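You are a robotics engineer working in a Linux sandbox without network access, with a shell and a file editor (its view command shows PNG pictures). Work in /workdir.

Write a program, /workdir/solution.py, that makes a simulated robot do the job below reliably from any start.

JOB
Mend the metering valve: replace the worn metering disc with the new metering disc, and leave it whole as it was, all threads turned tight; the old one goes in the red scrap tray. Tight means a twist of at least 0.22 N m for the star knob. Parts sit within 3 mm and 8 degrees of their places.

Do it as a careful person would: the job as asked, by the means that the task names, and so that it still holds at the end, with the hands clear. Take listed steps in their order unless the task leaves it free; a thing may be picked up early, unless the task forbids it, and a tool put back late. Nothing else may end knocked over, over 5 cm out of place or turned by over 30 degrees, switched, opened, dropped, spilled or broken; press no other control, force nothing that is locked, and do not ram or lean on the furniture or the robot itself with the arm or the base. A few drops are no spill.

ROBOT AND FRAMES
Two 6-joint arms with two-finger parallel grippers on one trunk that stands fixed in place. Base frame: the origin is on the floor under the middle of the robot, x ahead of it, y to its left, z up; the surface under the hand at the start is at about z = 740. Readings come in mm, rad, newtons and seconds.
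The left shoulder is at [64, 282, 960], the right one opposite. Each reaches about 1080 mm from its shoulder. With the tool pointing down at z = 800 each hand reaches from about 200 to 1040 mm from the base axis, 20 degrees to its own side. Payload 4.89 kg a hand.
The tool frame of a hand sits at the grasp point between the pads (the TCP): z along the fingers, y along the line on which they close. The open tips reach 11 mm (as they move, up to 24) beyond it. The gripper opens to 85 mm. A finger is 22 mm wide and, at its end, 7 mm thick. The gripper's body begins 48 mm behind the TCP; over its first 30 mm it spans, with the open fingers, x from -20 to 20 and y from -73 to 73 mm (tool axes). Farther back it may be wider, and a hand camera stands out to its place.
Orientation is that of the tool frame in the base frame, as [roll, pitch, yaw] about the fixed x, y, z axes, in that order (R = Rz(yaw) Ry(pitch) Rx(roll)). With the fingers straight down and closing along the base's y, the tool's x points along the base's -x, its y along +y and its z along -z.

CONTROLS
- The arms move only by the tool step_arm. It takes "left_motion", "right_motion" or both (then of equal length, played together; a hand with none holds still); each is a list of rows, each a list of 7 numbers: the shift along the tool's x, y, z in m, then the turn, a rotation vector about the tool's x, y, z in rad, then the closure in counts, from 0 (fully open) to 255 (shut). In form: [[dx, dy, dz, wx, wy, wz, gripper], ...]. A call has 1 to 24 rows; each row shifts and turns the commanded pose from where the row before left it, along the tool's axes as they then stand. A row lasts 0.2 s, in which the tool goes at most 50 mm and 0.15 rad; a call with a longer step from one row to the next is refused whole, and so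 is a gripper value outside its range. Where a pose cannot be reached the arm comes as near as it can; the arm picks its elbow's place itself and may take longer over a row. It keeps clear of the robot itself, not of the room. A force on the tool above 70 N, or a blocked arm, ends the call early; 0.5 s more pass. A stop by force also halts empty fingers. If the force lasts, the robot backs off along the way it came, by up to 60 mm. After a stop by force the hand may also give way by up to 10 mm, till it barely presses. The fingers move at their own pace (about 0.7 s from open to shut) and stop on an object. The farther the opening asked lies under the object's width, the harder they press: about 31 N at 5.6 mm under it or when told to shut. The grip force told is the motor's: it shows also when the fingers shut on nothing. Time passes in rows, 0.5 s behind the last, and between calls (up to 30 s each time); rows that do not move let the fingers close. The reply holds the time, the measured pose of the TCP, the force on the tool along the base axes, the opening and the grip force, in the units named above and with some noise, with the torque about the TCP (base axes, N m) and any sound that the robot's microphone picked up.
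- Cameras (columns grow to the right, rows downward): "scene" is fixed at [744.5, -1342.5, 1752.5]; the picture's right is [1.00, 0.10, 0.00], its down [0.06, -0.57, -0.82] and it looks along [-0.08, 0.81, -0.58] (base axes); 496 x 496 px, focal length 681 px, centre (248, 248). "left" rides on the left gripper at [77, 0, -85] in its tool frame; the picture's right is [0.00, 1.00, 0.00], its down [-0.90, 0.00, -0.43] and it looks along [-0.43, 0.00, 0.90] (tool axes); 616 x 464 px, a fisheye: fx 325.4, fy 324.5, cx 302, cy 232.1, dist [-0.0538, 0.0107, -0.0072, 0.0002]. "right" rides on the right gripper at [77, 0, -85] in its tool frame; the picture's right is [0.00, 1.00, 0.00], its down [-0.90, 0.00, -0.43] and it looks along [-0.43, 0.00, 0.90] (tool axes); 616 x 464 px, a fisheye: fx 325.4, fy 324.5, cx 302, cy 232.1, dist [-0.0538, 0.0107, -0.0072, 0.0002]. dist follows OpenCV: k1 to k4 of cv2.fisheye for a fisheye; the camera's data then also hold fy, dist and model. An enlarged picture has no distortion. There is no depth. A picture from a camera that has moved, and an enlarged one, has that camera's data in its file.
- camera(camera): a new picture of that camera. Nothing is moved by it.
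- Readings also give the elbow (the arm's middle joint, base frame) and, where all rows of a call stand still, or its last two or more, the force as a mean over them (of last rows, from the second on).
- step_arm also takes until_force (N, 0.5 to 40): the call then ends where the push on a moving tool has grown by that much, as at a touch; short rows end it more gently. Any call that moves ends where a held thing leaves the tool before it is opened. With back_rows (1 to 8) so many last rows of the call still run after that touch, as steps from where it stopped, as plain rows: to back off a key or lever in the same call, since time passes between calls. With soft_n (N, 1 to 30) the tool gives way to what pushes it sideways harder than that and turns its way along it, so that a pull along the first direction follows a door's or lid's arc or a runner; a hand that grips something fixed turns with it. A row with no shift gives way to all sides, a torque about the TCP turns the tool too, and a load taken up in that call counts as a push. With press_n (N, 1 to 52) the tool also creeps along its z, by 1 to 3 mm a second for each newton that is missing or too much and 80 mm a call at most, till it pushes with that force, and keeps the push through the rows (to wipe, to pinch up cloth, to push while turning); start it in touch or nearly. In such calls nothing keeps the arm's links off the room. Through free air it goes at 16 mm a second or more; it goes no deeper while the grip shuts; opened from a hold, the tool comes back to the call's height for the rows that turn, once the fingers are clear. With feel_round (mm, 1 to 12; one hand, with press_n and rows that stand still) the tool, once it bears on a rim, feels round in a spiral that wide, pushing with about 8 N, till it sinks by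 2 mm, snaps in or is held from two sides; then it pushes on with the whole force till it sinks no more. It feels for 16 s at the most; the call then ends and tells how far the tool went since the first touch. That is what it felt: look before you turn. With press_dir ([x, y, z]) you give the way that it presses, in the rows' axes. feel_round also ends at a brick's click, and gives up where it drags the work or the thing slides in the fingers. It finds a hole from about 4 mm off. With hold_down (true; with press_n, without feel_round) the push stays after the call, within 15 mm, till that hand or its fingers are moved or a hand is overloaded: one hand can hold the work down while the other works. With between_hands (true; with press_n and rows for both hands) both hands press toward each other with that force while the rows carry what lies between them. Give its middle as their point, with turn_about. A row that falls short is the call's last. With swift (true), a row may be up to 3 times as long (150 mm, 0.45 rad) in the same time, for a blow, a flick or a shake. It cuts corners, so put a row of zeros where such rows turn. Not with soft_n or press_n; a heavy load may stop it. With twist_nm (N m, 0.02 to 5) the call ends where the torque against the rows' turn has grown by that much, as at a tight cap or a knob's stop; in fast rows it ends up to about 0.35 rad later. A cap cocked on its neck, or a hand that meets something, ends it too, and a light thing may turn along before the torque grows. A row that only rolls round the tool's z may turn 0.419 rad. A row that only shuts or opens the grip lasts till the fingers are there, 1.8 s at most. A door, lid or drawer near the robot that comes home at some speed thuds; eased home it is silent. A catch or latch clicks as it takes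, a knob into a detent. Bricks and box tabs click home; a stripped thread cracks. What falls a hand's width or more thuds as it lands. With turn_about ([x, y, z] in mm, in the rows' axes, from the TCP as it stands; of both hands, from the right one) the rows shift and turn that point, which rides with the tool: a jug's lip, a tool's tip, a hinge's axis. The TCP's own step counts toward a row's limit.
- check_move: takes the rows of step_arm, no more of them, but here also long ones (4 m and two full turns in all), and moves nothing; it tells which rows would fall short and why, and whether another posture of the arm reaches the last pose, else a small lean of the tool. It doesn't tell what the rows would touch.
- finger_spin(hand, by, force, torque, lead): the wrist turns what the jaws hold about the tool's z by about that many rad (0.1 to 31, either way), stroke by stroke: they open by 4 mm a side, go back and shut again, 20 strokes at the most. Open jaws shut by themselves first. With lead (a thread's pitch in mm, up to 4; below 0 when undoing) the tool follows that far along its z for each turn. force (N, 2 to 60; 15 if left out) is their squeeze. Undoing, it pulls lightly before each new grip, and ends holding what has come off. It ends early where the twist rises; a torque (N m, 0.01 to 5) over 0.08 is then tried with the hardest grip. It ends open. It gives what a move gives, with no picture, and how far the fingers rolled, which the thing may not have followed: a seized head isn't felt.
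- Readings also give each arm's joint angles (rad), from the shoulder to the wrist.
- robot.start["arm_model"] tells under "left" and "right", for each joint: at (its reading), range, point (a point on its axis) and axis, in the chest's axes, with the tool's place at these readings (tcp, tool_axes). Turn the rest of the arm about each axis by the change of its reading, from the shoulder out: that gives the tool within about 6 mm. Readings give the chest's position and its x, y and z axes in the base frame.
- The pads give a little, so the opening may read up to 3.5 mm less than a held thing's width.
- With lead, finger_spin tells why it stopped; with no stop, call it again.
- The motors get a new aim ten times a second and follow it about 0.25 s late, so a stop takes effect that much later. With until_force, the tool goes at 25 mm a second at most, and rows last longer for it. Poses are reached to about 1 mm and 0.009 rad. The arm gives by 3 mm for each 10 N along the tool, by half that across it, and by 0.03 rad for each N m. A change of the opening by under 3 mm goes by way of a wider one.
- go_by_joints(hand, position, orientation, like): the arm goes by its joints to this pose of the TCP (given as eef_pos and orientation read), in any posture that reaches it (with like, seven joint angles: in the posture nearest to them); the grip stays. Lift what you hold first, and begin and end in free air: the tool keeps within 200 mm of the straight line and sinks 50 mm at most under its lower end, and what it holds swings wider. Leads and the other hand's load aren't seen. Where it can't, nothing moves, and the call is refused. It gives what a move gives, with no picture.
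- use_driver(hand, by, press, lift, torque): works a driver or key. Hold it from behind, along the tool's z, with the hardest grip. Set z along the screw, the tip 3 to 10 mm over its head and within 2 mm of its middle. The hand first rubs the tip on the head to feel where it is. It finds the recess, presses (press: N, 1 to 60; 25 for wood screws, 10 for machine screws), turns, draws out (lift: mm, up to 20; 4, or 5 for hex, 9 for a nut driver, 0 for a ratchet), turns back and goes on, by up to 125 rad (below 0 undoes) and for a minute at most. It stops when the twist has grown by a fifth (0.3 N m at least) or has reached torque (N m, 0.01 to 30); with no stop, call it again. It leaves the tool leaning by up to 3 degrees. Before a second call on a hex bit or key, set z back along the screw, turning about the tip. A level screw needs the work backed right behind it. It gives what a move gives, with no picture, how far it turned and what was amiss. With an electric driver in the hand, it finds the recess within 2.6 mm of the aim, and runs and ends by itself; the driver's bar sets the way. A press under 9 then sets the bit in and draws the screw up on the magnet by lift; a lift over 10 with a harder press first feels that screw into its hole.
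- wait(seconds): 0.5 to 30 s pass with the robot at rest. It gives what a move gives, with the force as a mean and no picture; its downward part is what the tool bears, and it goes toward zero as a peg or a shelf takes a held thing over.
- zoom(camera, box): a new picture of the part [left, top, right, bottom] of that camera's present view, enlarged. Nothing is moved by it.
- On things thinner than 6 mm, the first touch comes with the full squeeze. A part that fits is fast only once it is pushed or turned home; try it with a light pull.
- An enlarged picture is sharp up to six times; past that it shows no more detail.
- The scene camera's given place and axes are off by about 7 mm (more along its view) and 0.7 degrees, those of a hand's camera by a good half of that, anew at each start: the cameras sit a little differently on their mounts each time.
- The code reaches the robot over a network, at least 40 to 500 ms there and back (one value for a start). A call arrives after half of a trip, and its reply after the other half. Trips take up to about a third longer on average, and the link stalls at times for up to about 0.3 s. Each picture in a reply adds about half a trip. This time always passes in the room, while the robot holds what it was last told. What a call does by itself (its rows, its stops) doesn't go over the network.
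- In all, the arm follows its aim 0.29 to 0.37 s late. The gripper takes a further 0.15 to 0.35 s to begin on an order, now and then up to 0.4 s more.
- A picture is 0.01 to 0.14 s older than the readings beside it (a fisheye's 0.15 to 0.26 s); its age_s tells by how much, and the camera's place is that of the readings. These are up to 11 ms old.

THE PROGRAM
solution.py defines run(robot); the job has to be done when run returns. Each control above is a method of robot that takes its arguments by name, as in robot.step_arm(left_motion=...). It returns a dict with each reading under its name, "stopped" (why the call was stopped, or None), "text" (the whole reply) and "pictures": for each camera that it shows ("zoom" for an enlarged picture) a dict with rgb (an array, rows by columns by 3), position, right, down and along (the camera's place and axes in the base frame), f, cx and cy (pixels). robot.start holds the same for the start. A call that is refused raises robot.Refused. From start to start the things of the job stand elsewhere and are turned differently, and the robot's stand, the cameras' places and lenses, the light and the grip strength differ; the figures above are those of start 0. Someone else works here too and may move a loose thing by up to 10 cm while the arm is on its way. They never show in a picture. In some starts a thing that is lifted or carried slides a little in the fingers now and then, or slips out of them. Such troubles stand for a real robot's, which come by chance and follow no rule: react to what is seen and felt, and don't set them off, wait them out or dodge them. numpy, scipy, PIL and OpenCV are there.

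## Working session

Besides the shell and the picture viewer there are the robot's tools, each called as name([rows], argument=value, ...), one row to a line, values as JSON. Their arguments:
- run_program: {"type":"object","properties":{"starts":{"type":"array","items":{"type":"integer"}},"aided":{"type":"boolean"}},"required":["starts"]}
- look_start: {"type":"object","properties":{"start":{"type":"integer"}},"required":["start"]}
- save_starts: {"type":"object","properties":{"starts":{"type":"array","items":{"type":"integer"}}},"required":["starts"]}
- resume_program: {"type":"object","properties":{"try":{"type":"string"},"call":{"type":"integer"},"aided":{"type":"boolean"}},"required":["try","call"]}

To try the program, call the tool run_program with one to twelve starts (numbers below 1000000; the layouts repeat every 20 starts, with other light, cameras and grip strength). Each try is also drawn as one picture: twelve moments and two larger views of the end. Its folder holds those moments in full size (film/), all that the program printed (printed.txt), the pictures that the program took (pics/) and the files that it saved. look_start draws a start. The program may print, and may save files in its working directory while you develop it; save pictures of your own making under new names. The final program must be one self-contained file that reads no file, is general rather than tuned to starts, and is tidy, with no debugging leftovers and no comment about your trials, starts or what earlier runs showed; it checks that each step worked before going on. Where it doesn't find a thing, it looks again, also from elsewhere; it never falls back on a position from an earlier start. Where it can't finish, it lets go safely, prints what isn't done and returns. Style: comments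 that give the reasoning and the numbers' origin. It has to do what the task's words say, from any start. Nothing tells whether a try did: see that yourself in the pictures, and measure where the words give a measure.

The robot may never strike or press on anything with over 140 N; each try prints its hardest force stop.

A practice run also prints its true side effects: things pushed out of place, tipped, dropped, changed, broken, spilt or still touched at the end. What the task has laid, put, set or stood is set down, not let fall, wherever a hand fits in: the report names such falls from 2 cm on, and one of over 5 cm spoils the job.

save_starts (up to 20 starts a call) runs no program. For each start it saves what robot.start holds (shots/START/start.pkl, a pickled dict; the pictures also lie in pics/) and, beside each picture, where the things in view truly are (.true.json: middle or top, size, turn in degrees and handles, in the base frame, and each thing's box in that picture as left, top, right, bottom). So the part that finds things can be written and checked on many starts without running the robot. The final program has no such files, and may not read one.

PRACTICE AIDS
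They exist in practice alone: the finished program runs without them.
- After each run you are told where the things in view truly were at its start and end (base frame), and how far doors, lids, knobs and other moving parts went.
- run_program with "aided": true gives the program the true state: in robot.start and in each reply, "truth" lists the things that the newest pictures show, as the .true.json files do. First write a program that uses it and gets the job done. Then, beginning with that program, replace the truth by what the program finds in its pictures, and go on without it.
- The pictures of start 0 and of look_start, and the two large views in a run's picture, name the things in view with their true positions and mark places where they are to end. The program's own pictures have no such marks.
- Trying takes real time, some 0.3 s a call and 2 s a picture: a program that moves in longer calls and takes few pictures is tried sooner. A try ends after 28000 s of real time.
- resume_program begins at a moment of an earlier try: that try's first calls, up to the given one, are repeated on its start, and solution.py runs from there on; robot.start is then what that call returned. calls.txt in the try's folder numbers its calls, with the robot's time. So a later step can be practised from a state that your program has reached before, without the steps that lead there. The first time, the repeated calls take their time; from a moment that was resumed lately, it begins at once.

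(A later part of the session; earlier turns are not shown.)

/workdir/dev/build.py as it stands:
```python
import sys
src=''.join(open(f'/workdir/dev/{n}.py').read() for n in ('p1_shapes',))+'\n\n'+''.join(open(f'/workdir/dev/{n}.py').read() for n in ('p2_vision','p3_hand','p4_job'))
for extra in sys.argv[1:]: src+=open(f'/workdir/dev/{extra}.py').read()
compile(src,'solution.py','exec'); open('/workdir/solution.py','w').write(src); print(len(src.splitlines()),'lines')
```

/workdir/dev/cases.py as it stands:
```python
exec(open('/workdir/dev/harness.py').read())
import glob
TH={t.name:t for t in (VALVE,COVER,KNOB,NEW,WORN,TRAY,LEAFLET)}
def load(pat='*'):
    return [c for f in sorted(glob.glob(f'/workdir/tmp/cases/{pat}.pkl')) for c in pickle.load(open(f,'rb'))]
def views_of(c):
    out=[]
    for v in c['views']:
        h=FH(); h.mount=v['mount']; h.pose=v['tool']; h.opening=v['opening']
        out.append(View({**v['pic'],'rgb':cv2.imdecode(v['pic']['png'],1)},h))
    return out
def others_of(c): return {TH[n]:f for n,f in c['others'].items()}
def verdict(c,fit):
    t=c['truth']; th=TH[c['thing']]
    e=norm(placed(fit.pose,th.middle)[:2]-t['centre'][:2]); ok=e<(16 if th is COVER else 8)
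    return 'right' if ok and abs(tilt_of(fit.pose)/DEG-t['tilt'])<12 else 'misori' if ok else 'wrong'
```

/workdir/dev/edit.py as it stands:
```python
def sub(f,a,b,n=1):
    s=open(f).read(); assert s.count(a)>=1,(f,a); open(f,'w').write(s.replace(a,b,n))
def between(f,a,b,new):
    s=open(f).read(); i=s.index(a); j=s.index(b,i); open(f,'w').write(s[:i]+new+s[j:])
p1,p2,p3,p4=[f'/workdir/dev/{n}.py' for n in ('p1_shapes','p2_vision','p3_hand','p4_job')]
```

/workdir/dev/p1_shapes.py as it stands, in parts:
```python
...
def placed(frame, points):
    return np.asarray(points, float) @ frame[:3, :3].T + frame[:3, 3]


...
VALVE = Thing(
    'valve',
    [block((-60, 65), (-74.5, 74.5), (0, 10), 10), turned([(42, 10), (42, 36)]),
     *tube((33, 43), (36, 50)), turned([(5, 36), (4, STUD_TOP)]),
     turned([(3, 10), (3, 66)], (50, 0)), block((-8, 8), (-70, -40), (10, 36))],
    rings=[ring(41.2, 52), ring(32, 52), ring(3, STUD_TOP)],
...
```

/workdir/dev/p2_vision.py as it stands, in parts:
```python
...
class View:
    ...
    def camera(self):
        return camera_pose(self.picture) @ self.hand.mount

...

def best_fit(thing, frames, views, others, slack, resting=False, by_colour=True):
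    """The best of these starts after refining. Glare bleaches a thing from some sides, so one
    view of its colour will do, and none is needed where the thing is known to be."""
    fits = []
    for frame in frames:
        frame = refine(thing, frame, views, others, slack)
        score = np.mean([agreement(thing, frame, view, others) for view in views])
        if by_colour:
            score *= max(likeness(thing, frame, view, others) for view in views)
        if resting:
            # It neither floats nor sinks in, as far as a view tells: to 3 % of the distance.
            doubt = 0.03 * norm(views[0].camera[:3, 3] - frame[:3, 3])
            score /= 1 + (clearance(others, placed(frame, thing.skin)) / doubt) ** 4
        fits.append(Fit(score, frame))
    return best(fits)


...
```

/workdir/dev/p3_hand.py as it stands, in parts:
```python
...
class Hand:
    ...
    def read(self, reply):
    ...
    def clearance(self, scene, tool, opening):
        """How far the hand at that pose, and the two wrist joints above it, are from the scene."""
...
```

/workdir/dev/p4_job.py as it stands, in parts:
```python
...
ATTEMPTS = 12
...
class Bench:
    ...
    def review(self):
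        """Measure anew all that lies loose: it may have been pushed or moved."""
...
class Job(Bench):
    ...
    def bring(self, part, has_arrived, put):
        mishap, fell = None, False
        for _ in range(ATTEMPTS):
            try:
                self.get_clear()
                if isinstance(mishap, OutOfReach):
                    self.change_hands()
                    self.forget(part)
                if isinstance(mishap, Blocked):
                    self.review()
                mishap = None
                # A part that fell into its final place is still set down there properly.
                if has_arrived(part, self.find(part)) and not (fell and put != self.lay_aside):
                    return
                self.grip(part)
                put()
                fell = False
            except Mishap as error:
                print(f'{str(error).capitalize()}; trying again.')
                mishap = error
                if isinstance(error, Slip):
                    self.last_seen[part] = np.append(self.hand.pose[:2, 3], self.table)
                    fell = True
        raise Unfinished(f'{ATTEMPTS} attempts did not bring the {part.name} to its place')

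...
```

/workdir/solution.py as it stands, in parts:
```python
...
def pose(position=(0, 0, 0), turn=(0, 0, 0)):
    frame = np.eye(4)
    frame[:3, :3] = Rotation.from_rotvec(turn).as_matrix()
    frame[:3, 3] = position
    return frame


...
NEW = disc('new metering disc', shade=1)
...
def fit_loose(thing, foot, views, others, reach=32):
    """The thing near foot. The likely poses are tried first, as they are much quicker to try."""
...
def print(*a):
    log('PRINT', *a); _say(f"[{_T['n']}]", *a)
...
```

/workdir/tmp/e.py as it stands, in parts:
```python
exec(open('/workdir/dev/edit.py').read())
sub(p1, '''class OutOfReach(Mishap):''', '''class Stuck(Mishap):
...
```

View /workdir/tmp/m99.png

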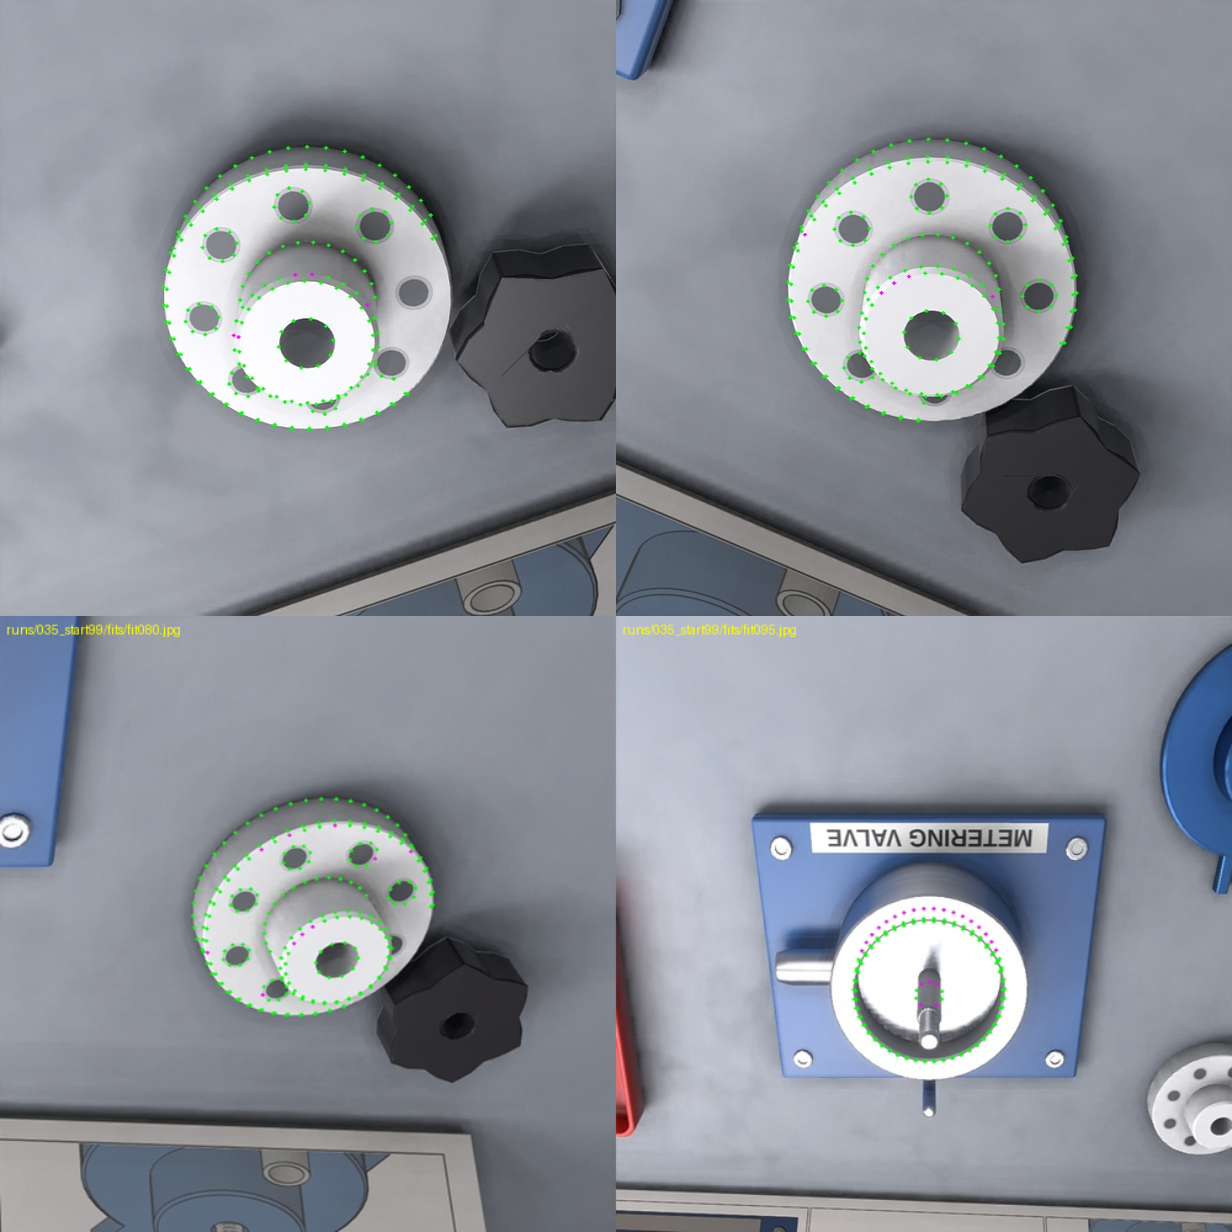

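```bash
cd /workdir && awk '/FORCED DROP star/{p=1} /FORCED DROP valve/{exit} p' runs/035_start98/log.txt | grep -E "FORCED|PRINT|fit_loose.*knob|best_fit|< grip|until_force': 6|until_force': 3" | grep -vE "knob 0\.[0-4]" | cut -c1-235 | head -48; sed -n 1,60p dev/t_cases.py; ls tmp | head -60
```

```text
[ 74  170.2] FORCED DROP star knob row 9 of 14
[ 76  176.8] PRINT The star knob slipped out of the fingers; trying again.
[ 82  188.9]  fit_loose fit028 star knob 0.93 [518.1,29.4,736.7] tilt 0.6 yaw 9.4 mid [518.2,29.5,747.2] 0.2s  | true c [521.0, 30.0, 750.0] z [740.0, 761.0] tilt 180 yaw -111.0
[ 88  201.1]  fit_loose fit029 star knob 1.00 [520.5,30.2,763.0] tilt 178.4 yaw -110.1 mid [520.3,30.4,752.5] 3.2s  | true c [521.0, 30.0, 750.0] z [740.0, 761.0] tilt 180 yaw -111.0
[ 91  209.9] PRINT The star knob is no longer where it was; trying again.
[ 96  217.4]  fit_loose fit040 star knob 0.95 [539.2,-30.7,736.9] tilt 2.3 yaw 7.6 mid [539.2,-30.3,747.4] 0.2s  | true c [542.0, -30.0, 750.0] z [740.0, 761.0] tilt 180 yaw -112.0
[102  229.4]  fit_loose fit041 star knob 1.00 [541.8,-30.0,762.4] tilt 178.9 yaw -51.3 mid [541.7,-29.8,751.9] 2.9s  | true c [542.0, -30.0, 750.0] z [740.0, 761.0] tilt 180 yaw -112.0
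[105  237.8]  best_fit fit042 star knob 1.00 [541.5,-30.0,762.0] tilt 179.2 yaw -51.2 mid [541.4,-29.9,751.5] 0.0s  | true c [542.0, -30.0, 750.0] z [740.0, 761.0] tilt 180 yaw -112.0
[106  241.7]     r 12r c96 {'until_force': 6} p[537.1,-38.4,773.4] q6 -0.84 w53.4 f[0.5,-0.8,1.8] tq[0.03,0.07,-0.01] stopped in row 12 (right hand): the force on the tool changed by as much as was asked; the
[106  241.7] PRINT The fingers met something on their way to the star knob; trying again.
[120  265.7]  fit_loose fit044 star knob 0.99 [542.0,-29.7,762.5] tilt 179.2 yaw 127.7 mid [542.0,-29.8,752.0] 6.2s  | true c [542.0, -30.0, 750.0] z [740.0, 761.0] tilt 180 yaw -112.0
[132  287.5]  fit_loose fit046 star knob 0.99 [541.8,-29.9,762.4] tilt 179.4 yaw -171.8 mid [541.8,-29.8,751.9] 3.1s  | true c [542.0, -30.0, 750.0] z [740.0, 761.0] tilt 180 yaw -112.0
[135  297.7]  best_fit fit047 star knob 1.00 [541.8,-29.8,762.2] tilt 179.4 yaw -171.8 mid [541.8,-29.7,751.7] 0.1s  | true c [542.0, -30.0, 750.0] z [740.0, 761.0] tilt 180 yaw -112.0
[136  301.2]     r 12r c96 {'until_force': 6} p[540.0,-16.5,778.1] q6 2.24 w53.3 f[1.0,1.3,1.1] tq[0.01,0.06,-0.08] stopped in row 10 (right hand): the force on the tool changed by as much as was asked; the
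[136  301.2] PRINT The fingers met something on their way to the star knob; trying again.
[149  323.2]  fit_loose fit049 star knob 0.98 [541.5,-30.0,763.4] tilt 178.5 yaw 9.0 mid [541.4,-29.8,752.9] 4.8s  | true c [542.0, -30.0, 750.0] z [740.0, 761.0] tilt 180 yaw -112.0
[161  345.4]  fit_loose fit051 star knob 0.99 [541.8,-30.1,762.8] tilt 178.5 yaw -111.4 mid [541.7,-29.8,752.3] 3.1s  | true c [542.0, -30.0, 750.0] z [740.0, 761.0] tilt 180 yaw -112.0
[164  353.8]  best_fit fit052 star knob 1.00 [541.5,-30.0,762.5] tilt 178.8 yaw -111.3 mid [541.4,-29.8,752.0] 0.0s  | true c [542.0, -30.0, 750.0] z [740.0, 761.0] tilt 180 yaw -112.0
[165  357.5]     r 12r c96 {'until_force': 6} p[538.4,-39.1,772.3] q6 -0.84 w53.2 f[0.5,-1.2,2.4] tq[0.09,0.14,0.09] stopped in row 12 (right hand): the force on the tool changed by as much as was asked; the
[165  357.5] PRINT The fingers met something on their way to the star knob; trying again.
[179  381.5]  fit_loose fit054 star knob 1.00 [542.0,-29.8,762.3] tilt 178.5 yaw -50.9 mid [541.9,-29.6,751.8] 4.1s  | true c [542.0, -30.0, 750.0] z [740.0, 761.0] tilt 180 yaw -112.0
[191  403.2]  fit_loose fit056 star knob 0.99 [541.9,-29.4,762.4] tilt 179.7 yaw 128.3 mid [541.9,-29.4,751.9] 3.7s  | true c [542.0, -30.0, 750.0] z [740.0, 761.0] tilt 180 yaw -112.0
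[194  414.1]  best_fit fit057 star knob 1.00 [541.7,-29.7,762.5] tilt 179.8 yaw 128.4 mid [541.6,-29.7,752.0] 0.0s  | true c [542.0, -30.0, 750.0] z [740.0, 761.0] tilt 180 yaw -112.0
[195  417.6]     r 12r c96 {'until_force': 6} p[541.0,-15.0,776.6] q6 2.25 w53.2 f[1.0,0.8,2.0] tq[0.04,0.14,-0.06] stopped in row 11 (right hand): the force on the tool changed by as much as was asked; the
[195  417.6] PRINT The fingers met something on their way to the star knob; trying again.
[208  439.5]  fit_loose fit059 star knob 0.99 [541.6,-29.6,762.9] tilt 179.6 yaw 128.4 mid [541.5,-29.6,752.4] 3.1s  | true c [542.0, -30.0, 750.0] z [740.0, 761.0] tilt 180 yaw -112.0
[220  461.2]  fit_loose fit061 star knob 1.00 [541.6,-30.1,762.8] tilt 177.3 yaw -110.6 mid [541.7,-29.6,752.3] 3.0s  | true c [542.0, -30.0, 750.0] z [740.0, 761.0] tilt 180 yaw -112.0
[223  470.5]  best_fit fit062 star knob 1.00 [541.7,-29.8,762.6] tilt 177.8 yaw -110.3 mid [541.7,-29.4,752.1] 0.0s  | true c [542.0, -30.0, 750.0] z [740.0, 761.0] tilt 180 yaw -112.0
[224  474.4]     r 12r c96 {'until_force': 6} p[540.6,-29.4,769.0] q6 1.53 w53.2 f[0.0,-0.6,0.1] tq[-0.01,0.02,-0.02] 
[225  476.8] < grip hold [2.4,0.2,6.6] axis [0.499,-0.001,0.866] grip 39 tool tilt 28
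[229  488.9]     r 24r c255 {'until_force': 3} p[557.4,103.4,775.4] q6 0.17 w38.3 f[0.2,0.1,0.9] tq[-0.01,0.01,0.04] stopped in row 22 (right hand): the force on the tool changed by as much as was asked; the
[236  500.6]  fit_loose fit063 star knob 1.00 [551.5,101.3,762.4] tilt 178.6 yaw -157.5 mid [551.6,101.5,751.9] 3.0s  | true c [552.0, 101.0, 750.0] z [740.0, 761.0] tilt 180 yaw -38.0
[239  510.7]  best_fit fit064 star knob 1.00 [551.6,101.5,762.1] tilt 179.0 yaw -157.5 mid [551.6,101.7,751.6] 0.1s  | true c [552.0, 101.0, 750.0] z [740.0, 761.0] tilt 180 yaw -38.0
[240  514.5]     r 12r c96 {'until_force': 6} p[551.8,104.9,764.8] q6 2.58 w53.2 f[0.1,-0.3,0.4] tq[0.0,0.05,0.02] 
[241  516.2] < grip hold [-1.3,0.1,4.3] axis [0.643,-0.001,0.766] grip 39 tool tilt 39
[245  526.3]     r 24r c255 {'until_force': 3} p[552.7,39.7,781.5] q6 2.24 w38.1 f[0.1,1.2,0.4] tq[-0.09,0.0,0.0] stopped in row 13 (right hand): the force on the tool changed by as much as was asked; the
[247  528.6] PRINT The star knob did not meet the ground where it should; trying again.
[251  539.9]     r 24r c255 {'until_force': 3} p[554.2,-106.1,760.9] q6 1.73 w38.1 f[-0.1,-0.3,0.3] tq[0.0,0.02,0.02] stopped in row 23 (right hand): the force on the tool changed by as much as was asked; the
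[258  553.4]  fit_loose fit065 star knob 0.99 [552.1,-96.6,760.3] tilt 90.1 yaw 172.7 mid [553.4,-86.2,760.2] 4.1s  | true c [554.0, -86.0, 758.0] z [732.0, 785.0] tilt 90 yaw -8.0
[261  563.4]  best_fit fit066 star knob 0.98 [552.0,-96.4,760.0] tilt 90.1 yaw 172.6 mid [553.4,-86.0,760.0] 0.0s  | true c [554.0, -86.0, 758.0] z [732.0, 785.0] tilt 90 yaw -8.0
[262  567.3]     r 12r c96 {'until_force': 6} p[552.3,-76.0,771.0] q6 2.37 w53.1 f[-0.9,-0.2,-0.1] tq[-0.01,-0.01,-0.02] 
[263  569.2] < grip hold [-12.5,1.2,19.5] axis [0.868,0.001,-0.497] grip 39 tool tilt 31
[267  580.6]     r 24r c255 {'until_force': 3} p[552.6,-102.1,760.8] q6 1.80 w37.7 f[-0.4,0.7,0.9] tq[0.0,-0.04,0.0] stopped in row 23 (right hand): the force on the tool changed by as much as was asked; the
[274  594.2]  fit_loose fit067 star knob 1.00 [554.1,-89.8,741.2] tilt 1.3 yaw 16.7 mid [554.2,-90.0,751.7] 0.5s  | true c [555.0, -90.0, 750.0] z [740.0, 761.0] tilt 0 yaw 17.0
[283  609.8]  best_fit fit069 valve cover 0.94 [429.8,-19.5,792.0] tilt 0.3 yaw -0.6 mid [429.8,-19.4,804.5] 0.0s  | true c [437.0, -20.0, 804.0] z [792.0, 817.0] tilt 0 yaw -91.0
[284  613.6]     r 12r c81 {'until_force': 6} p[429.4,-19.3,824.1] q6 0.59 w58.1 f[0.4,0.7,-0.3] tq[0.03,-0.01,0.0] 
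[285  616.0] < grip hold [0.0,-0.0,31.6] axis [-0.002,-0.004,-1.0] grip 44 tool tilt 0
exec(open('/workdir/dev/cases.py').read())
import multiprocessing as mp
mode=sys.argv[1]; C=[c for c in load(sys.argv[2] if len(sys.argv)>2 else '*') if c['thing']!='scrap tray' and c['truth']]
def one(c):
    th=TH[c['thing']]; V=views_of(c); O=others_of(c); t=time.time()
    fit=Fit(agreement(th,c['pose'],V,O),c['pose']) if mode=='score' else fit_loose(th,c['foot'],V,O,c['reach'])
    return c['thing'].split()[-1],len(V),verdict(c,fit),round(float(fit.score),2),c['run'][9:]+'/'+str(c['n']),c['truth']['tilt'],round(time.time()-t,1)
if mode!='score': C=[c for c in C if (c['truth']['tilt']>3 or c['score']<0.88 or verdict(c,Fit(0,c['pose']))!='right') and (c['thing']=='star knob' or c['n']%3==0)]
R=mp.Pool(2).map(one,C,1)
for k in sorted({r[:3] for r in R}):
    v=sorted([r[3:] for r in R if r[:3]==k],reverse=k[2]!='right'); print(k,len(v),*[f'{a}:{b}@{c}' for a,b,c,d in v[:6]],'maxtime',max(x[3] for x in v))
a.png
b.png
cases
clean_027.py
clean_028.py
clean_031.py
e.py
fr.py
m.png
m1.png
m99.png
mounts.pkl
rp
rp16.log
rp17.log
scenes0.png
scenes1.png
slips.py
sol016.py
sol017.py
sol018.py
sol020.py
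sol_024.py
x.npy
z0.png
z1.png
z2.png
z3.png
```

```bash
cd /workdir && cat dev/cases.py | head -70; ls tmp/cases | wc -l; nproc
```

```text
exec(open('/workdir/dev/harness.py').read())
import glob
TH={t.name:t for t in (VALVE,COVER,KNOB,NEW,WORN,TRAY,LEAFLET)}
def load(pat='*'):
    return [c for f in sorted(glob.glob(f'/workdir/tmp/cases/{pat}.pkl')) for c in pickle.load(open(f,'rb'))]
def views_of(c):
    out=[]
    for v in c['views']:
        h=FH(); h.mount=v['mount']; h.pose=v['tool']; h.opening=v['opening']
        out.append(View({**v['pic'],'rgb':cv2.imdecode(v['pic']['png'],1)},h))
    return out
def others_of(c): return {TH[n]:f for n,f in c['others'].items()}
def verdict(c,fit):
    t=c['truth']; th=TH[c['thing']]
    e=norm(placed(fit.pose,th.middle)[:2]-t['centre'][:2]); ok=e<(16 if th is COVER else 8)
    return 'right' if ok and abs(tilt_of(fit.pose)/DEG-t['tilt'])<12 else 'misori' if ok else 'wrong'
14
2
```

```bash
cd /workdir && python dev/build.py >/dev/null && head -12 dev/harness.py && (timeout 550 python dev/t_cases.py fit > tmp/cases_before.txt 2>&1; cut -c1-220 tmp/cases_before.txt)
```

```text
import sys,pickle,time,types; sys.path.insert(0,'/workdir')
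src=open('/workdir/dev/p1_shapes.py').read()+open('/workdir/dev/p2_vision.py').read()
exec(compile(src,'prog','exec'))
class FH:
    def __init__(s): s.mount=np.eye(4)
def mk(p,h,w=None):
    h.pose=pose(p['tcp']); h.pose[:3,:3]=p['R']; h.opening=p.get('w',85) if w is None else w
    return View(p,h)
def tpose(t,dy=0): return standing([*t['centre'][:2],t['foot_top_z'][0]],np.radians(t['yaw']+dy))
def draw(view,scene,only=None,size=None,fingers=False):
    im=view.rgb.copy()
    for th,fr in scene.items():
('cover', 1, 'right') 4 0.86:12/39@40 0.94:7/93@6 0.96:16/93@180 0.97:15/72@7 maxtime 6.6
('cover', 1, 'wrong') 4 0.27:18/39@30 0.2:16/84@180 0.13:16/78@180 0.07:17/36@180 maxtime 15.7
('cover', 2, 'right') 12 0.76:16/102@180 0.77:16/108@180 0.77:16/96@180 0.94:13/63@7 0.94:18/42@30 0.95:13/45@7 maxtime 15.0
('disc', 1, 'right') 14 0.81:12/66@0 0.84:12/21@0 0.84:17/18@0 0.84:17/18@0 0.85:17/96@90 0.85:18/21@0 maxtime 6.4
('disc', 1, 'wrong') 9 0.77:17/105@90 0.66:17/93@90 0.65:17/102@90 0.62:17/99@90 0.61:17/117@90 0.2:16/45@0 maxtime 6.3
('disc', 2, 'right') 5 0.96:17/81@90 0.96:17/84@90 0.96:17/87@90 0.97:14/51@131 1.0:18/51@180 maxtime 5.2
('knob', 1, 'misori') 3 0.99:7/109@180 0.98:14/31@180 0.95:13/34@180 maxtime 0.2
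('knob', 1, 'right') 18 0.85:6/114@180 0.86:18/93@90 0.93:15/29@90 0.93:6/34@180 0.97:14/90@90 0.98:15/88@180 maxtime 4.8
('knob', 1, 'wrong') 43 0.65:10/31@180 0.63:10/82@180 0.57:10/32@180 0.53:11/56@90 0.49:16/74@17 0.47:16/126@17 maxtime 2.9
('knob', 2, 'right') 27 0.95:16/37@17 0.96:16/115@17 0.96:16/167@17 0.96:16/89@17 0.97:13/37@90 0.97:16/128@17 maxtime 3.5
('knob', 2, 'wrong') 25 0.6:11/79@90 0.52:10/33@180 0.47:11/68@90 0.45:17/108@180 0.4:10/83@180 0.28:11/34@90 maxtime 3.9
```

```bash
cd /workdir && python - <<'EOF'
exec(open('dev/edit.py').read())
sub(p2,'''def best_fit(thing, frames''','''def unrest(thing, frame, others):
    """How far it floats over all, or sinks into what is firm. It may overlap a loose part, which
    it may have pushed from where that was last seen."""
    skin = placed(frame, thing.skin)
    firm = {other: at for other, at in others.items()
            if not other.grips or norm((at - others[VALVE])[:2, 3]) < 5}
    return max(clearance(others, skin), -clearance(firm, skin), 0)


def best_fit(thing, frames''')
sub(p2,'''            # It neither floats nor sinks in, as far as a view tells: to 3 % of the distance.
            doubt = 0.03 * norm(views[0].camera[:3, 3] - frame[:3, 3])
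            score /= 1 + (clearance(others, placed(frame, thing.skin)) / doubt) ** 4
''','''            doubt = 0.03 * norm(views[0].camera[:3, 3] - frame[:3, 3])  # of a view's distances
            score /= 1 + (unrest(thing, frame, others) / doubt) ** 4
''')
sub(p4,'''        for _ in range(ATTEMPTS):
''','''        for attempt in range(ATTEMPTS):
''')
sub(p4,'''                if isinstance(mishap, Blocked):
                    self.review()
''','''                # Trouble that goes on may come from other things not being where they were.
                if isinstance(mishap, Blocked) or (mishap and attempt % 4 == 0):
                    self.review()
''')
EOF
python dev/build.py && (timeout 550 python dev/t_cases.py fit > tmp/cases_after.txt 2>&1; cut -c1-220 tmp/cases_after.txt); sed -n 1,60p dev/replay.py
```

```text
1569 lines
('cover', 1, 'right') 4 0.86:12/39@40 0.94:7/93@6 0.96:16/93@180 0.97:15/72@7 maxtime 8.1
('cover', 1, 'wrong') 4 0.27:18/39@30 0.2:16/84@180 0.13:16/78@180 0.07:17/36@180 maxtime 14.3
('cover', 2, 'right') 12 0.76:16/102@180 0.77:16/108@180 0.77:16/96@180 0.94:13/63@7 0.94:18/42@30 0.95:13/45@7 maxtime 14.0
('disc', 1, 'right') 14 0.81:12/66@0 0.84:12/21@0 0.84:17/18@0 0.84:17/18@0 0.85:17/96@90 0.85:18/21@0 maxtime 6.5
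('disc', 1, 'wrong') 9 0.77:17/105@90 0.66:17/93@90 0.65:17/102@90 0.62:17/99@90 0.61:17/117@90 0.2:16/45@0 maxtime 6.5
('disc', 2, 'right') 5 0.96:17/81@90 0.96:17/84@90 0.96:17/87@90 0.97:14/51@131 1.0:18/51@180 maxtime 4.6
('knob', 1, 'misori') 3 0.99:7/109@180 0.98:14/31@180 0.95:13/34@180 maxtime 0.2
('knob', 1, 'right') 18 0.85:6/114@180 0.86:18/93@90 0.93:15/29@90 0.93:6/34@180 0.97:14/90@90 0.98:15/88@180 maxtime 4.8
('knob', 1, 'wrong') 43 0.65:10/31@180 0.63:10/82@180 0.57:10/32@180 0.53:11/56@90 0.49:16/74@17 0.47:16/126@17 maxtime 3.4
('knob', 2, 'right') 27 0.95:16/37@17 0.96:16/115@17 0.96:16/167@17 0.96:16/89@17 0.97:13/37@90 0.97:16/128@17 maxtime 3.9
('knob', 2, 'wrong') 25 0.6:11/79@90 0.52:10/33@180 0.47:11/68@90 0.45:17/108@180 0.4:10/83@180 0.28:11/34@90 maxtime 3.9
# replay a recorded run through the program that made it and collect the inputs of its fits
import sys,os,pickle,cv2,numpy as np
sol,run_=sys.argv[1:3]; rec=pickle.load(open(f'/workdir/runs/{run_}/rec.pkl','rb'))
os.makedirs(f'/workdir/tmp/rp/{run_}',exist_ok=True); os.chdir(f'/workdir/tmp/rp/{run_}')
def un(r):
    r=dict(r)
    if r.get('pictures'): r['pictures']={k:{**p,'png':p['rgb'],'rgb':cv2.imdecode(p['rgb'],1)} for k,p in r['pictures'].items()}
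    return r
class R:
    Refused=type('Refused',(Exception,),{}); start=un(rec[0][2]); i=0
    def __getattr__(s,name):
        def call(**k):
            R.i+=1; assert rec[R.i][0]==name,(R.i,name,rec[R.i][0]); return un(rec[R.i][2])
        return call
G={'__name__':'s'}; exec(open(sol).read(),G); G['_CAP']=1e9; cases=[]
fl=G['fit_loose']
def w(th,foot,views,others,reach=32):
    fit=fl(th,foot,views,others,reach)
    cases.append(dict(run=run_,n=G['_T']['v'],thing=th.name,foot=foot,reach=reach,others={t.name:f for t,f in others.items()},score=fit.score,pose=fit.pose,truth=G['_T']['truth'].get(G['_NAMES'].get(th.name,th.name)),
      views=[dict(pic={k:v for k,v in x.picture.items() if k!='rgb'},tool=list(x.fingers.values())[0],opening=x.hand.opening,mount=x.hand.mount) for x in views]))
    return fit
G['fit_loose']=w
try: G['_run'](G['_Spy'](R()))
except BaseException as e: print(run_,repr(e))
os.makedirs('/workdir/tmp/cases',exist_ok=True); pickle.dump(cases,open(f'/workdir/tmp/cases/{run_}.pkl','wb')); print(run_,len(cases),R.i,len(rec))
```

```bash
cd /workdir && sed 's#^os.makedirs(f./workdir/tmp/rp#rec=rec[:256]; &#' dev/replay.py > tmp/replay_short.py && timeout 500 python tmp/replay_short.py /workdir/runs/035_start99/solution.py 035_start99 | tail -2 && cat > tmp/t99.py <<'EOF'
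exec(open('/workdir/dev/cases.py').read())
for c in load('035_start99'):
    if c['thing']=='new metering disc' and c['n']>=80:
        fit=fit_loose(NEW,c['foot'],views_of(c),others_of(c),c['reach']); print(c['n'],len(c['views']),'before',round(c['score'],2),'after',round(fit.score,2),verdict(c,fit),fit.pose[:3,3].round(1))
EOF
python tmp/t99.py
```

```text
035_start99 IndexError('list index out of range')
035_start99 28 256 256
80 1 before 0.91 after 0.92 right [554.3 168.3 739.7]
81 2 before 0.59 after 0.97 right [553.9 167.4 740.6]
91 1 before 0.95 after 0.97 right [553.6 165.9 742.5]
92 1 before 0.89 after 0.93 right [554.1 168.6 739. ]
93 1 before 0.32 after 0.32 wrong [1075.3 -316.9  742.2]
94 1 before 0.03 after 0.03 wrong [208.1 324.3 740.6]
95 1 before 0.82 after 0.82 wrong [594.9   2.6 810.5]
96 2 before 0.5 after 0.5 wrong [594.5   3.3 809.9]
```

```bash
cd /workdir && python dev/build.py hooks drops
```

```text
1693 lines
```

run_program(starts=[99,103,108,109,111,112,113,119], aided=true)

```text
start 99: the program ran to its end; ended at 920 s after 427 calls; force stops 0; side effects: none; picture: runs/036_start99/film.png
truly, at the start (base frame, mm): new metering disc middle [426.0, 194.0, 756.0], turned -117.0 degrees; valve cover middle [606.0, 12.0, 804.0], turned -45.0 degrees; star knob middle [601.0, 7.0, 827.0], turned -45.0 degrees; scrap top [743.0, -101.0, 744.0], turned -52.0 degrees; valve leaflet middle [777.0, 176.0, 873.0], turned -48.0 degrees; red scrap tray middle [743.0, -101.0, 751.0], turned -52.0 degrees; address label middle [983.0, -304.0, 815.0], turned -45.0 degrees
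truly, at the end (base frame, mm): new metering disc middle [601.0, 7.0, 792.0], turned -89.0 degrees; valve cover middle [606.0, 12.0, 804.0], turned -46.0 degrees; star knob middle [601.0, 7.0, 827.0], turned 136.0 degrees; worn metering disc middle [746.0, -109.0, 760.0], turned -162.0 degrees; scrap top [748.0, -107.0, 744.0], turned -47.0 degrees; door lever middle [573.0, 731.0, 1021.0], turned to -0.0 degrees (shut 0.0, open 40.0); door middle [369.0, 935.0, 999.0], turned to 0.0 degrees (shut 0.0, open 100.0)
truly, parts that move: door lever turns from 0 (shut) to 40 (open) degrees: -0 at the start, -0 to -0 on the way, -0 at the end; door turns from 0 (shut) to 100 (open) degrees: 0 at the start, 0 to 0 on the way, 0 at the end; brown mailer left inner wall turns from 90 (shut) to 0 (open) degrees: 0 at the start, 0 to 0 on the way, 0 at the end
[74] The star knob slipped out of the fingers; trying again.
[101] The valve cover slipped out of the fingers; trying again.
[133] The worn metering disc slipped out of the fingers; trying again.
[210] The new metering disc slipped out of the fingers; trying again.
[256] The valve cover slipped out of the fingers; trying again.
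[302] The star knob slipped out of the fingers; trying again.
[425] The new disc is in, the valve is closed and the worn disc is in the scrap tray.
calls 427 sim 920s real 819s

start 103: the program ran to its end; ended at 979 s after 478 calls; force stops 0; side effects: none; picture: runs/036_start103/film.png
truly, at the start (base frame, mm): new metering disc middle [561.0, 165.0, 756.0], turned 145.0 degrees; valve cover middle [488.0, 30.0, 804.0], turned -90.0 degrees; star knob middle [480.0, 30.0, 827.0], turned -90.0 degrees; scrap top [505.0, -174.0, 744.0], turned -95.0 degrees; address label middle [531.0, -460.0, 815.0], turned -90.0 degrees; red scrap tray middle [505.0, -174.0, 751.0], turned -95.0 degrees; label feeder middle [576.0, -460.0, 777.0], turned -90.0 degrees; door lever middle [972.0, 561.0, 1021.0], turned to -0.0 degrees (shut 0.0, open 40.0); valve leaflet middle [758.0, -5.0, 873.0], turned -84.0 degrees
truly, at the end (base frame, mm): valve cover middle [487.0, 30.0, 804.0], turned -90.0 degrees; star knob middle [480.0, 30.0, 827.0], turned 84.0 degrees; worn metering disc middle [506.0, -177.0, 760.0], turned -82.0 degrees; scrap top [505.0, -176.0, 744.0], turned -94.0 degrees; address label middle [531.0, -460.0, 815.0], turned -90.0 degrees; brown mailer left inner wall middle [390.0, -561.0, 741.0], turned to 0.0 degrees (shut 90.0, open 0.0); brown mailer left wall top middle [390.0, -595.0, 741.0], turned to 0.0 degrees (shut 90.0, open 0.0); brown mailer left outer wall middle [390.0, -630.0, 741.0], turned to -0.0 degrees (shut 90.0, open 0.0); brown mailer left back ear middle [477.0, -640.0, 741.0], turned to 0.0 degrees (shut 90.0, open 0.0); label feeder middle [576.0, -460.0, 777.0], turned -90.0 degrees; brown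 mailer left front ear middle [303.0, -640.0, 741.0], turned to -0.0 degrees (shut 90.0, open 0.0); brown mailer left lid wing middle [565.0, -650.0, 741.0], turned to 0.0 degrees (shut 90.0, open 0.0); brown mailer middle [390.0, -750.0, 741.0], turned -90.0 degrees; brown mailer back wall middle [478.0, -750.0, 741.0], turned to -0.0 degrees (shut 90.0, open 0.0); brown mailer front wall middle [302.0, -750.0, 741.0], turned to 0.0 degrees (shut 90.0, open 0.0); brown mailer lid middle [564.0, -750.0, 741.0], turned to -0.0 degrees (shut 90.0, open 0.0)
truly, parts that move: door lever turns from 0 (shut) to 40 (open) degrees: -0 at the start, -0 to -0 on the way, -0 at the end; brown mailer left inner wall turns from 90 (shut) to 0 (open) degrees: 0 at the start, 0 to 0 on the way, 0 at the end; brown mailer left wall top turns from 90 (shut) to 0 (open) degrees: 0 at the start, 0 to 0 on the way, 0 at the end; brown mailer left outer wall turns from 90 (shut) to 0 (open) degrees: -0 at the start, -0 to -0 on the way, -0 at the end; brown mailer left back ear turns from 90 (shut) to 0 (open) degrees: 0 at the start, 0 to 0 on the way, 0 at the end; brown mailer left front ear turns from 90 (shut) to 0 (open) degrees: -0 at the start, -0 to -0 on the way, -0 at the end; brown mailer left lid wing turns from 90 (shut) to 0 (open) degrees: 0 at the start, 0 to 0 on the way, 0 at the end; brown mailer back wall turns from 90 (shut) to 0 (open) degrees: -0 at the start, -0 to -0 on the way, -0 at the end
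[73] The star knob slipped out of the fingers; trying again.
[116] The valve cover slipped out of the fingers; trying again.
[165] The worn metering disc slipped out of the fingers; trying again.
[242] The new metering disc slipped out of the fingers; trying again.
[306] The valve cover slipped out of the fingers; trying again.
[352] The star knob slipped out of the fingers; trying again.
[476] The new disc is in, the valve is closed and the worn disc is in the scrap tray.
calls 478 sim 979s real 913s

start 108: the program ran to its end; ended at 2135 s after 1654 calls; force stops 0; side effects: mv disc on the floor; picture: runs/036_start108/film.png
truly, at the start (base frame, mm): new metering disc middle [434.0, 22.0, 756.0], turned 28.0 degrees; valve cover middle [606.0, 83.0, 804.0], turned -45.0 degrees; star knob middle [601.0, 78.0, 827.0], turned -45.0 degrees; scrap top [643.0, -113.0, 744.0], turned -11.0 degrees; red scrap tray middle [643.0, -113.0, 751.0], turned -11.0 degrees; valve leaflet middle [809.0, 262.0, 873.0], turned -42.0 degrees
truly, at the end (base frame, mm): new metering disc middle [-30.0, -554.0, 20.0], turned 109.0 degrees; valve cover middle [512.0, -87.0, 752.0], turned -45.0 degrees; star knob middle [561.0, 219.0, 750.0], turned -171.0 degrees; worn metering disc middle [644.0, -114.0, 760.0], turned -45.0 degrees; scrap top [643.0, -113.0, 744.0], turned -11.0 degrees; valve leaflet middle [809.0, 262.0, 873.0], turned -42.0 degrees; red scrap tray middle [643.0, -113.0, 751.0], turned -11.0 degrees
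truly, parts that move: door lever turns from 0 (shut) to 40 (open) degrees: -0 at the start, -0 to -0 on the way, -0 at the end; brown mailer left inner wall turns from 90 (shut) to 0 (open) degrees: 0 at the start, 0 to 0 on the way, 0 at the end
[73] The star knob slipped out of the fingers; trying again.
[133] The valve cover slipped out of the fingers; trying again.
[181] The worn metering disc slipped out of the fingers; trying again.
[237] The new metering disc slipped out of the fingers; trying again.
[249] The new metering disc is no longer where it was; trying again.
[287] The new metering disc is no longer where it was; trying again.
[325] The new metering disc is no longer where it was; trying again.
[581] The new metering disc is no longer where it was; trying again.
[619] The new metering disc is no longer where it was; trying again.
[657] The new metering disc is no longer where it was; trying again.
[695] The new metering disc is no longer where it was; trying again.
[954] The right arm has no clear way to look; trying again.
[1342] The new metering disc is no longer where it was; trying again.
[1451] The new metering disc is no longer where it was; trying again.
[1653] The left arm has no clear way to look; trying again.
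[1653] Giving up: 12 attempts did not bring the new metering disc to its place. Not done: put the new disc in; put the cover on; turn the star knob tight; see that the worn disc is still in the tray
 File "solution.py", line 844, in follow
    return self.play(rows if guard else rows + [STILL] * 2, **guard)
           ~~~~~~~~~^^^^^^^^^^^^^^^^^^^^^^^^^^^^^^^^^^^^^^^^^^^^^^^^
  File "solution.py", line 1672, in _pl
    if not (_D['armed'] and self.hold and far and not guard): return _play(self, rows, **guard)
                                                                     ~~~~~^^^^^^^^^^^^^^^^^^^^^
  File "solution.py", line 812, in play
    reply = self.robot.step_arm(**self.motion(rows[first:first + MAX_ROWS]), **guard)
  File "solution.py", line 1596, in call
    if _T['t'] - _T.setdefault('t0', s.start['t']) > _CAP or _tm.time() - _T.setdefault('r0', _tm.time()) > 2.2 * _CAP: raise RuntimeError('dev cap')
                                                                                                                        ^^^^^^^^^^^^^^^^^^^^^^^^^^^^^
RuntimeError: dev cap

calls 1654 sim 2135s real 3114s

start 109: the program ran to its end; ended at 1024 s after 497 calls; force stops 0; side effects: none; picture: runs/036_start109/film.png
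truly, at the start (base frame, mm): new metering disc middle [409.0, 118.0, 756.0], turned 139.0 degrees; valve cover middle [606.0, 83.0, 804.0], turned -45.0 degrees; star knob middle [601.0, 78.0, 827.0], turned -45.0 degrees; scrap top [720.0, -70.0, 744.0], turned -41.0 degrees; valve leaflet middle [757.0, 328.0, 873.0], turned -34.0 degrees; red scrap tray middle [720.0, -70.0, 751.0], turned -41.0 degrees; address label middle [983.0, -233.0, 815.0], turned -45.0 degrees; label feeder middle [1015.0, -201.0, 777.0], turned -45.0 degrees; brown mailer left inner wall middle [955.0, -404.0, 741.0], turned to 0.0 degrees (shut 90.0, open 0.0)
truly, at the end (base frame, mm): new metering disc middle [601.0, 78.0, 792.0], turned -179.0 degrees; valve cover middle [606.0, 83.0, 804.0], turned -45.0 degrees; star knob middle [601.0, 78.0, 827.0], turned -103.0 degrees; worn metering disc middle [721.0, -75.0, 760.0], turned -69.0 degrees; scrap top [721.0, -75.0, 744.0], turned -43.0 degrees
truly, parts that move: brown mailer left inner wall turns from 90 (shut) to 0 (open) degrees: 0 at the start, 0 to 0 on the way, 0 at the end; door lever turns from 0 (shut) to 40 (open) degrees: -0 at the start, -0 to -0 on the way, -0 at the end; brown mailer left wall top turns from 90 (shut) to 0 (open) degrees: 0 at the start, 0 to 0 on the way, 0 at the end
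[74] The star knob slipped out of the fingers; trying again.
[117] The valve cover slipped out of the fingers; trying again.
[131] The valve cover is no longer where it was; trying again.
[164] The worn metering disc slipped out of the fingers; trying again.
[242] The new metering disc slipped out of the fingers; trying again.
[307] The valve cover slipped out of the fingers; trying again.
[371] The star knob slipped out of the fingers; trying again.
[495] The new disc is in, the valve is closed and the worn disc is in the scrap tray.
calls 497 sim 1024s real 978s

start 111: the program ran to its end; ended at 1243 s after 574 calls; force stops 0; side effects: none; picture: runs/036_start111/film.png
truly, at the start (base frame, mm): new metering disc middle [585.0, 250.0, 756.0], turned 130.0 degrees; valve cover middle [606.0, 83.0, 804.0], turned -45.0 degrees; star knob middle [601.0, 78.0, 827.0], turned -45.0 degrees; scrap top [749.0, 1.0, 744.0], turned -16.0 degrees; valve leaflet middle [771.0, 299.0, 873.0], turned -51.0 degrees; red scrap tray middle [749.0, 1.0, 751.0], turned -16.0 degrees
truly, at the end (base frame, mm): new metering disc middle [601.0, 78.0, 792.0], turned -137.0 degrees; valve cover middle [606.0, 83.0, 804.0], turned -44.0 degrees; star knob middle [601.0, 78.0, 827.0], turned 75.0 degrees; worn metering disc middle [752.0, -2.0, 760.0], turned 29.0 degrees; scrap top [752.0, 0.0, 744.0], turned -16.0 degrees
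truly, parts that move: door lever turns from 0 (shut) to 40 (open) degrees: -0 at the start, -0 to -0 on the way, -0 at the end
[74] The star knob slipped out of the fingers; trying again.
[94] The star knob slipped out of the fingers; trying again.
[138] The valve cover slipped out of the fingers; trying again.
[183] The worn metering disc slipped out of the fingers; trying again.
[210] The worn metering disc slipped out of the fingers; trying again.
[252] The worn metering disc is no longer where it was; trying again.
[337] The new metering disc slipped out of the fingers; trying again.
[408] The valve cover slipped out of the fingers; trying again.
[454] The star knob slipped out of the fingers; trying again.
[572] The new disc is in, the valve is closed and the worn disc is in the scrap tray.
calls 574 sim 1243s real 1104s

start 112: the program ran to its end; ended at 864 s after 375 calls; force stops 0; side effects: none; picture: runs/036_start112/film.png
truly, at the start (base frame, mm): new metering disc middle [494.0, 83.0, 756.0], turned -30.0 degrees; valve cover middle [642.0, 118.0, 804.0], turned -45.0 degrees; star knob middle [636.0, 113.0, 827.0], turned -45.0 degrees; scrap top [824.0, 10.0, 744.0], turned -82.0 degrees; valve leaflet middle [701.0, 329.0, 873.0], turned -42.0 degrees
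truly, at the end (base frame, mm): new metering disc middle [636.0, 113.0, 792.0], turned -1.0 degrees; valve cover middle [50.0, -181.0, 58.0], turned -115.0 degrees; star knob middle [533.0, 222.0, 750.0], turned -169.0 degrees; worn metering disc middle [824.0, 10.0, 760.0], turned 24.0 degrees; scrap top [824.0, 10.0, 744.0], turned -82.0 degrees; door lever middle [609.0, 837.0, 1021.0], turned to -0.0 degrees (shut 0.0, open 40.0)
truly, parts that move: door lever turns from 0 (shut) to 40 (open) degrees: -0 at the start, -0 to -0 on the way, -0 at the end; brown mailer left inner wall turns from 90 (shut) to 0 (open) degrees: 0 at the start, 0 to 0 on the way, 0 at the end; brown mailer left wall top turns from 90 (shut) to 0 (open) degrees: 0 at the start, 0 to 0 on the way, 0 at the end
[77] The star knob slipped out of the fingers; trying again.
[136] The valve cover slipped out of the fingers; trying again.
[185] The worn metering disc slipped out of the fingers; trying again.
[287] The new metering disc slipped out of the fingers; trying again.
[299] The new metering disc is no longer where it was; trying again.
[352] The valve cover slipped out of the fingers; trying again.
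[373] Giving up: the valve cover is nowhere to be seen. Not done: put the cover on; turn the star knob tight; see that the worn disc is still in the tray
calls 375 sim 864s real 984s

start 113: the program ran to its end; ended at 1092 s after 481 calls; force stops 0; side effects: none; picture: runs/036_start113/film.png
truly, at the start (base frame, mm): new metering disc middle [450.0, 170.0, 756.0], turned -132.0 degrees; valve cover middle [606.0, 83.0, 804.0], turned -45.0 degrees; star knob middle [601.0, 78.0, 827.0], turned -45.0 degrees; scrap top [750.0, -58.0, 744.0], turned -73.0 degrees; valve leaflet middle [753.0, 260.0, 873.0], turned -52.0 degrees; red scrap tray middle [750.0, -58.0, 751.0], turned -73.0 degrees
truly, at the end (base frame, mm): new metering disc middle [601.0, 77.0, 792.0], turned -133.0 degrees; valve cover middle [607.0, 83.0, 804.0], turned -45.0 degrees; star knob middle [601.0, 78.0, 827.0], turned -101.0 degrees; worn metering disc middle [750.0, -59.0, 760.0], turned -61.0 degrees; scrap top [750.0, -58.0, 744.0], turned -73.0 degrees; door lever middle [573.0, 801.0, 1021.0], turned to -0.0 degrees (shut 0.0, open 40.0)
truly, parts that move: door lever turns from 0 (shut) to 40 (open) degrees: -0 at the start, -0 to -0 on the way, -0 at the end; brown mailer left inner wall turns from 90 (shut) to 0 (open) degrees: 0 at the start, 0 to 0 on the way, 0 at the end; brown mailer left wall top turns from 90 (shut) to 0 (open) degrees: 0 at the start, 0 to 0 on the way, 0 at the end
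[72] The star knob slipped out of the fingers; trying again.
[99] The valve cover slipped out of the fingers; trying again.
[147] The worn metering disc slipped out of the fingers; trying again.
[172] The worn metering disc slipped out of the fingers; trying again.
[247] The new metering disc slipped out of the fingers; trying again.
[261] The new metering disc is no longer where it was; trying again.
[281] The new metering disc slipped out of the fingers; trying again.
[343] The valve cover slipped out of the fingers; trying again.
[389] The star knob slipped out of the fingers; trying again.
[479] The new disc is in, the valve is closed and the worn disc is in the scrap tray.
calls 481 sim 1092s real 1017s

start 119: the program ran to its end; ended at 1603 s after 595 calls; force stops 0; side effects: mv knob on the floor; picture: runs/036_start119/film.png
truly, at the start (base frame, mm): new metering disc middle [426.0, 194.0, 756.0], turned -117.0 degrees; valve cover middle [606.0, 12.0, 804.0], turned -45.0 degrees; star knob middle [601.0, 7.0, 827.0], turned -45.0 degrees; scrap top [743.0, -101.0, 744.0], turned -52.0 degrees; valve leaflet middle [777.0, 176.0, 873.0], turned -48.0 degrees; address label middle [983.0, -304.0, 815.0], turned -45.0 degrees; red scrap tray middle [743.0, -101.0, 751.0], turned -52.0 degrees; label feeder middle [1015.0, -272.0, 777.0], turned -45.0 degrees; brown mailer left inner wall middle [955.0, -474.0, 741.0], turned to 0.0 degrees (shut 90.0, open 0.0)
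truly, at the end (base frame, mm): new metering disc middle [426.0, 194.0, 756.0], turned -117.0 degrees; valve cover middle [606.0, 12.0, 804.0], turned -45.0 degrees; star knob middle [-805.0, 282.0, 10.0], turned -113.0 degrees; scrap top [743.0, -101.0, 744.0], turned -52.0 degrees; door middle [369.0, 935.0, 999.0], turned to 0.0 degrees (shut 0.0, open 100.0)
truly, parts that move: brown mailer left inner wall turns from 90 (shut) to 0 (open) degrees: 0 at the start, 0 to 0 on the way, 0 at the end; door turns from 0 (shut) to 100 (open) degrees: 0 at the start, 0 to 0 on the way, 0 at the end; door lever turns from 0 (shut) to 40 (open) degrees: -0 at the start, -0 to -0 on the way, -0 at the end
[73] The star knob slipped out of the fingers; trying again.
[113] The star knob is no longer where it was; trying again.
[151] The star knob is no longer where it was; trying again.
[189] The star knob is no longer where it was; trying again.
[277] The star knob is no longer where it was; trying again.
[315] The star knob is no longer where it was; trying again.
[353] The star knob is no longer where it was; trying again.
[391] The star knob is no longer where it was; trying again.
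[479] The star knob is no longer where it was; trying again.
[517] The star knob is no longer where it was; trying again.
[555] The star knob is no longer where it was; trying again.
[593] The star knob is no longer where it was; trying again.
[593] Giving up: 12 attempts did not bring the star knob to its place. Not done: take the star knob off; take the cover off; put the worn disc in the scrap tray; put the new disc in; put the cover on; turn the star knob tight; see that the worn disc is still in the tray
calls 595 sim 1602s real 2261s
```

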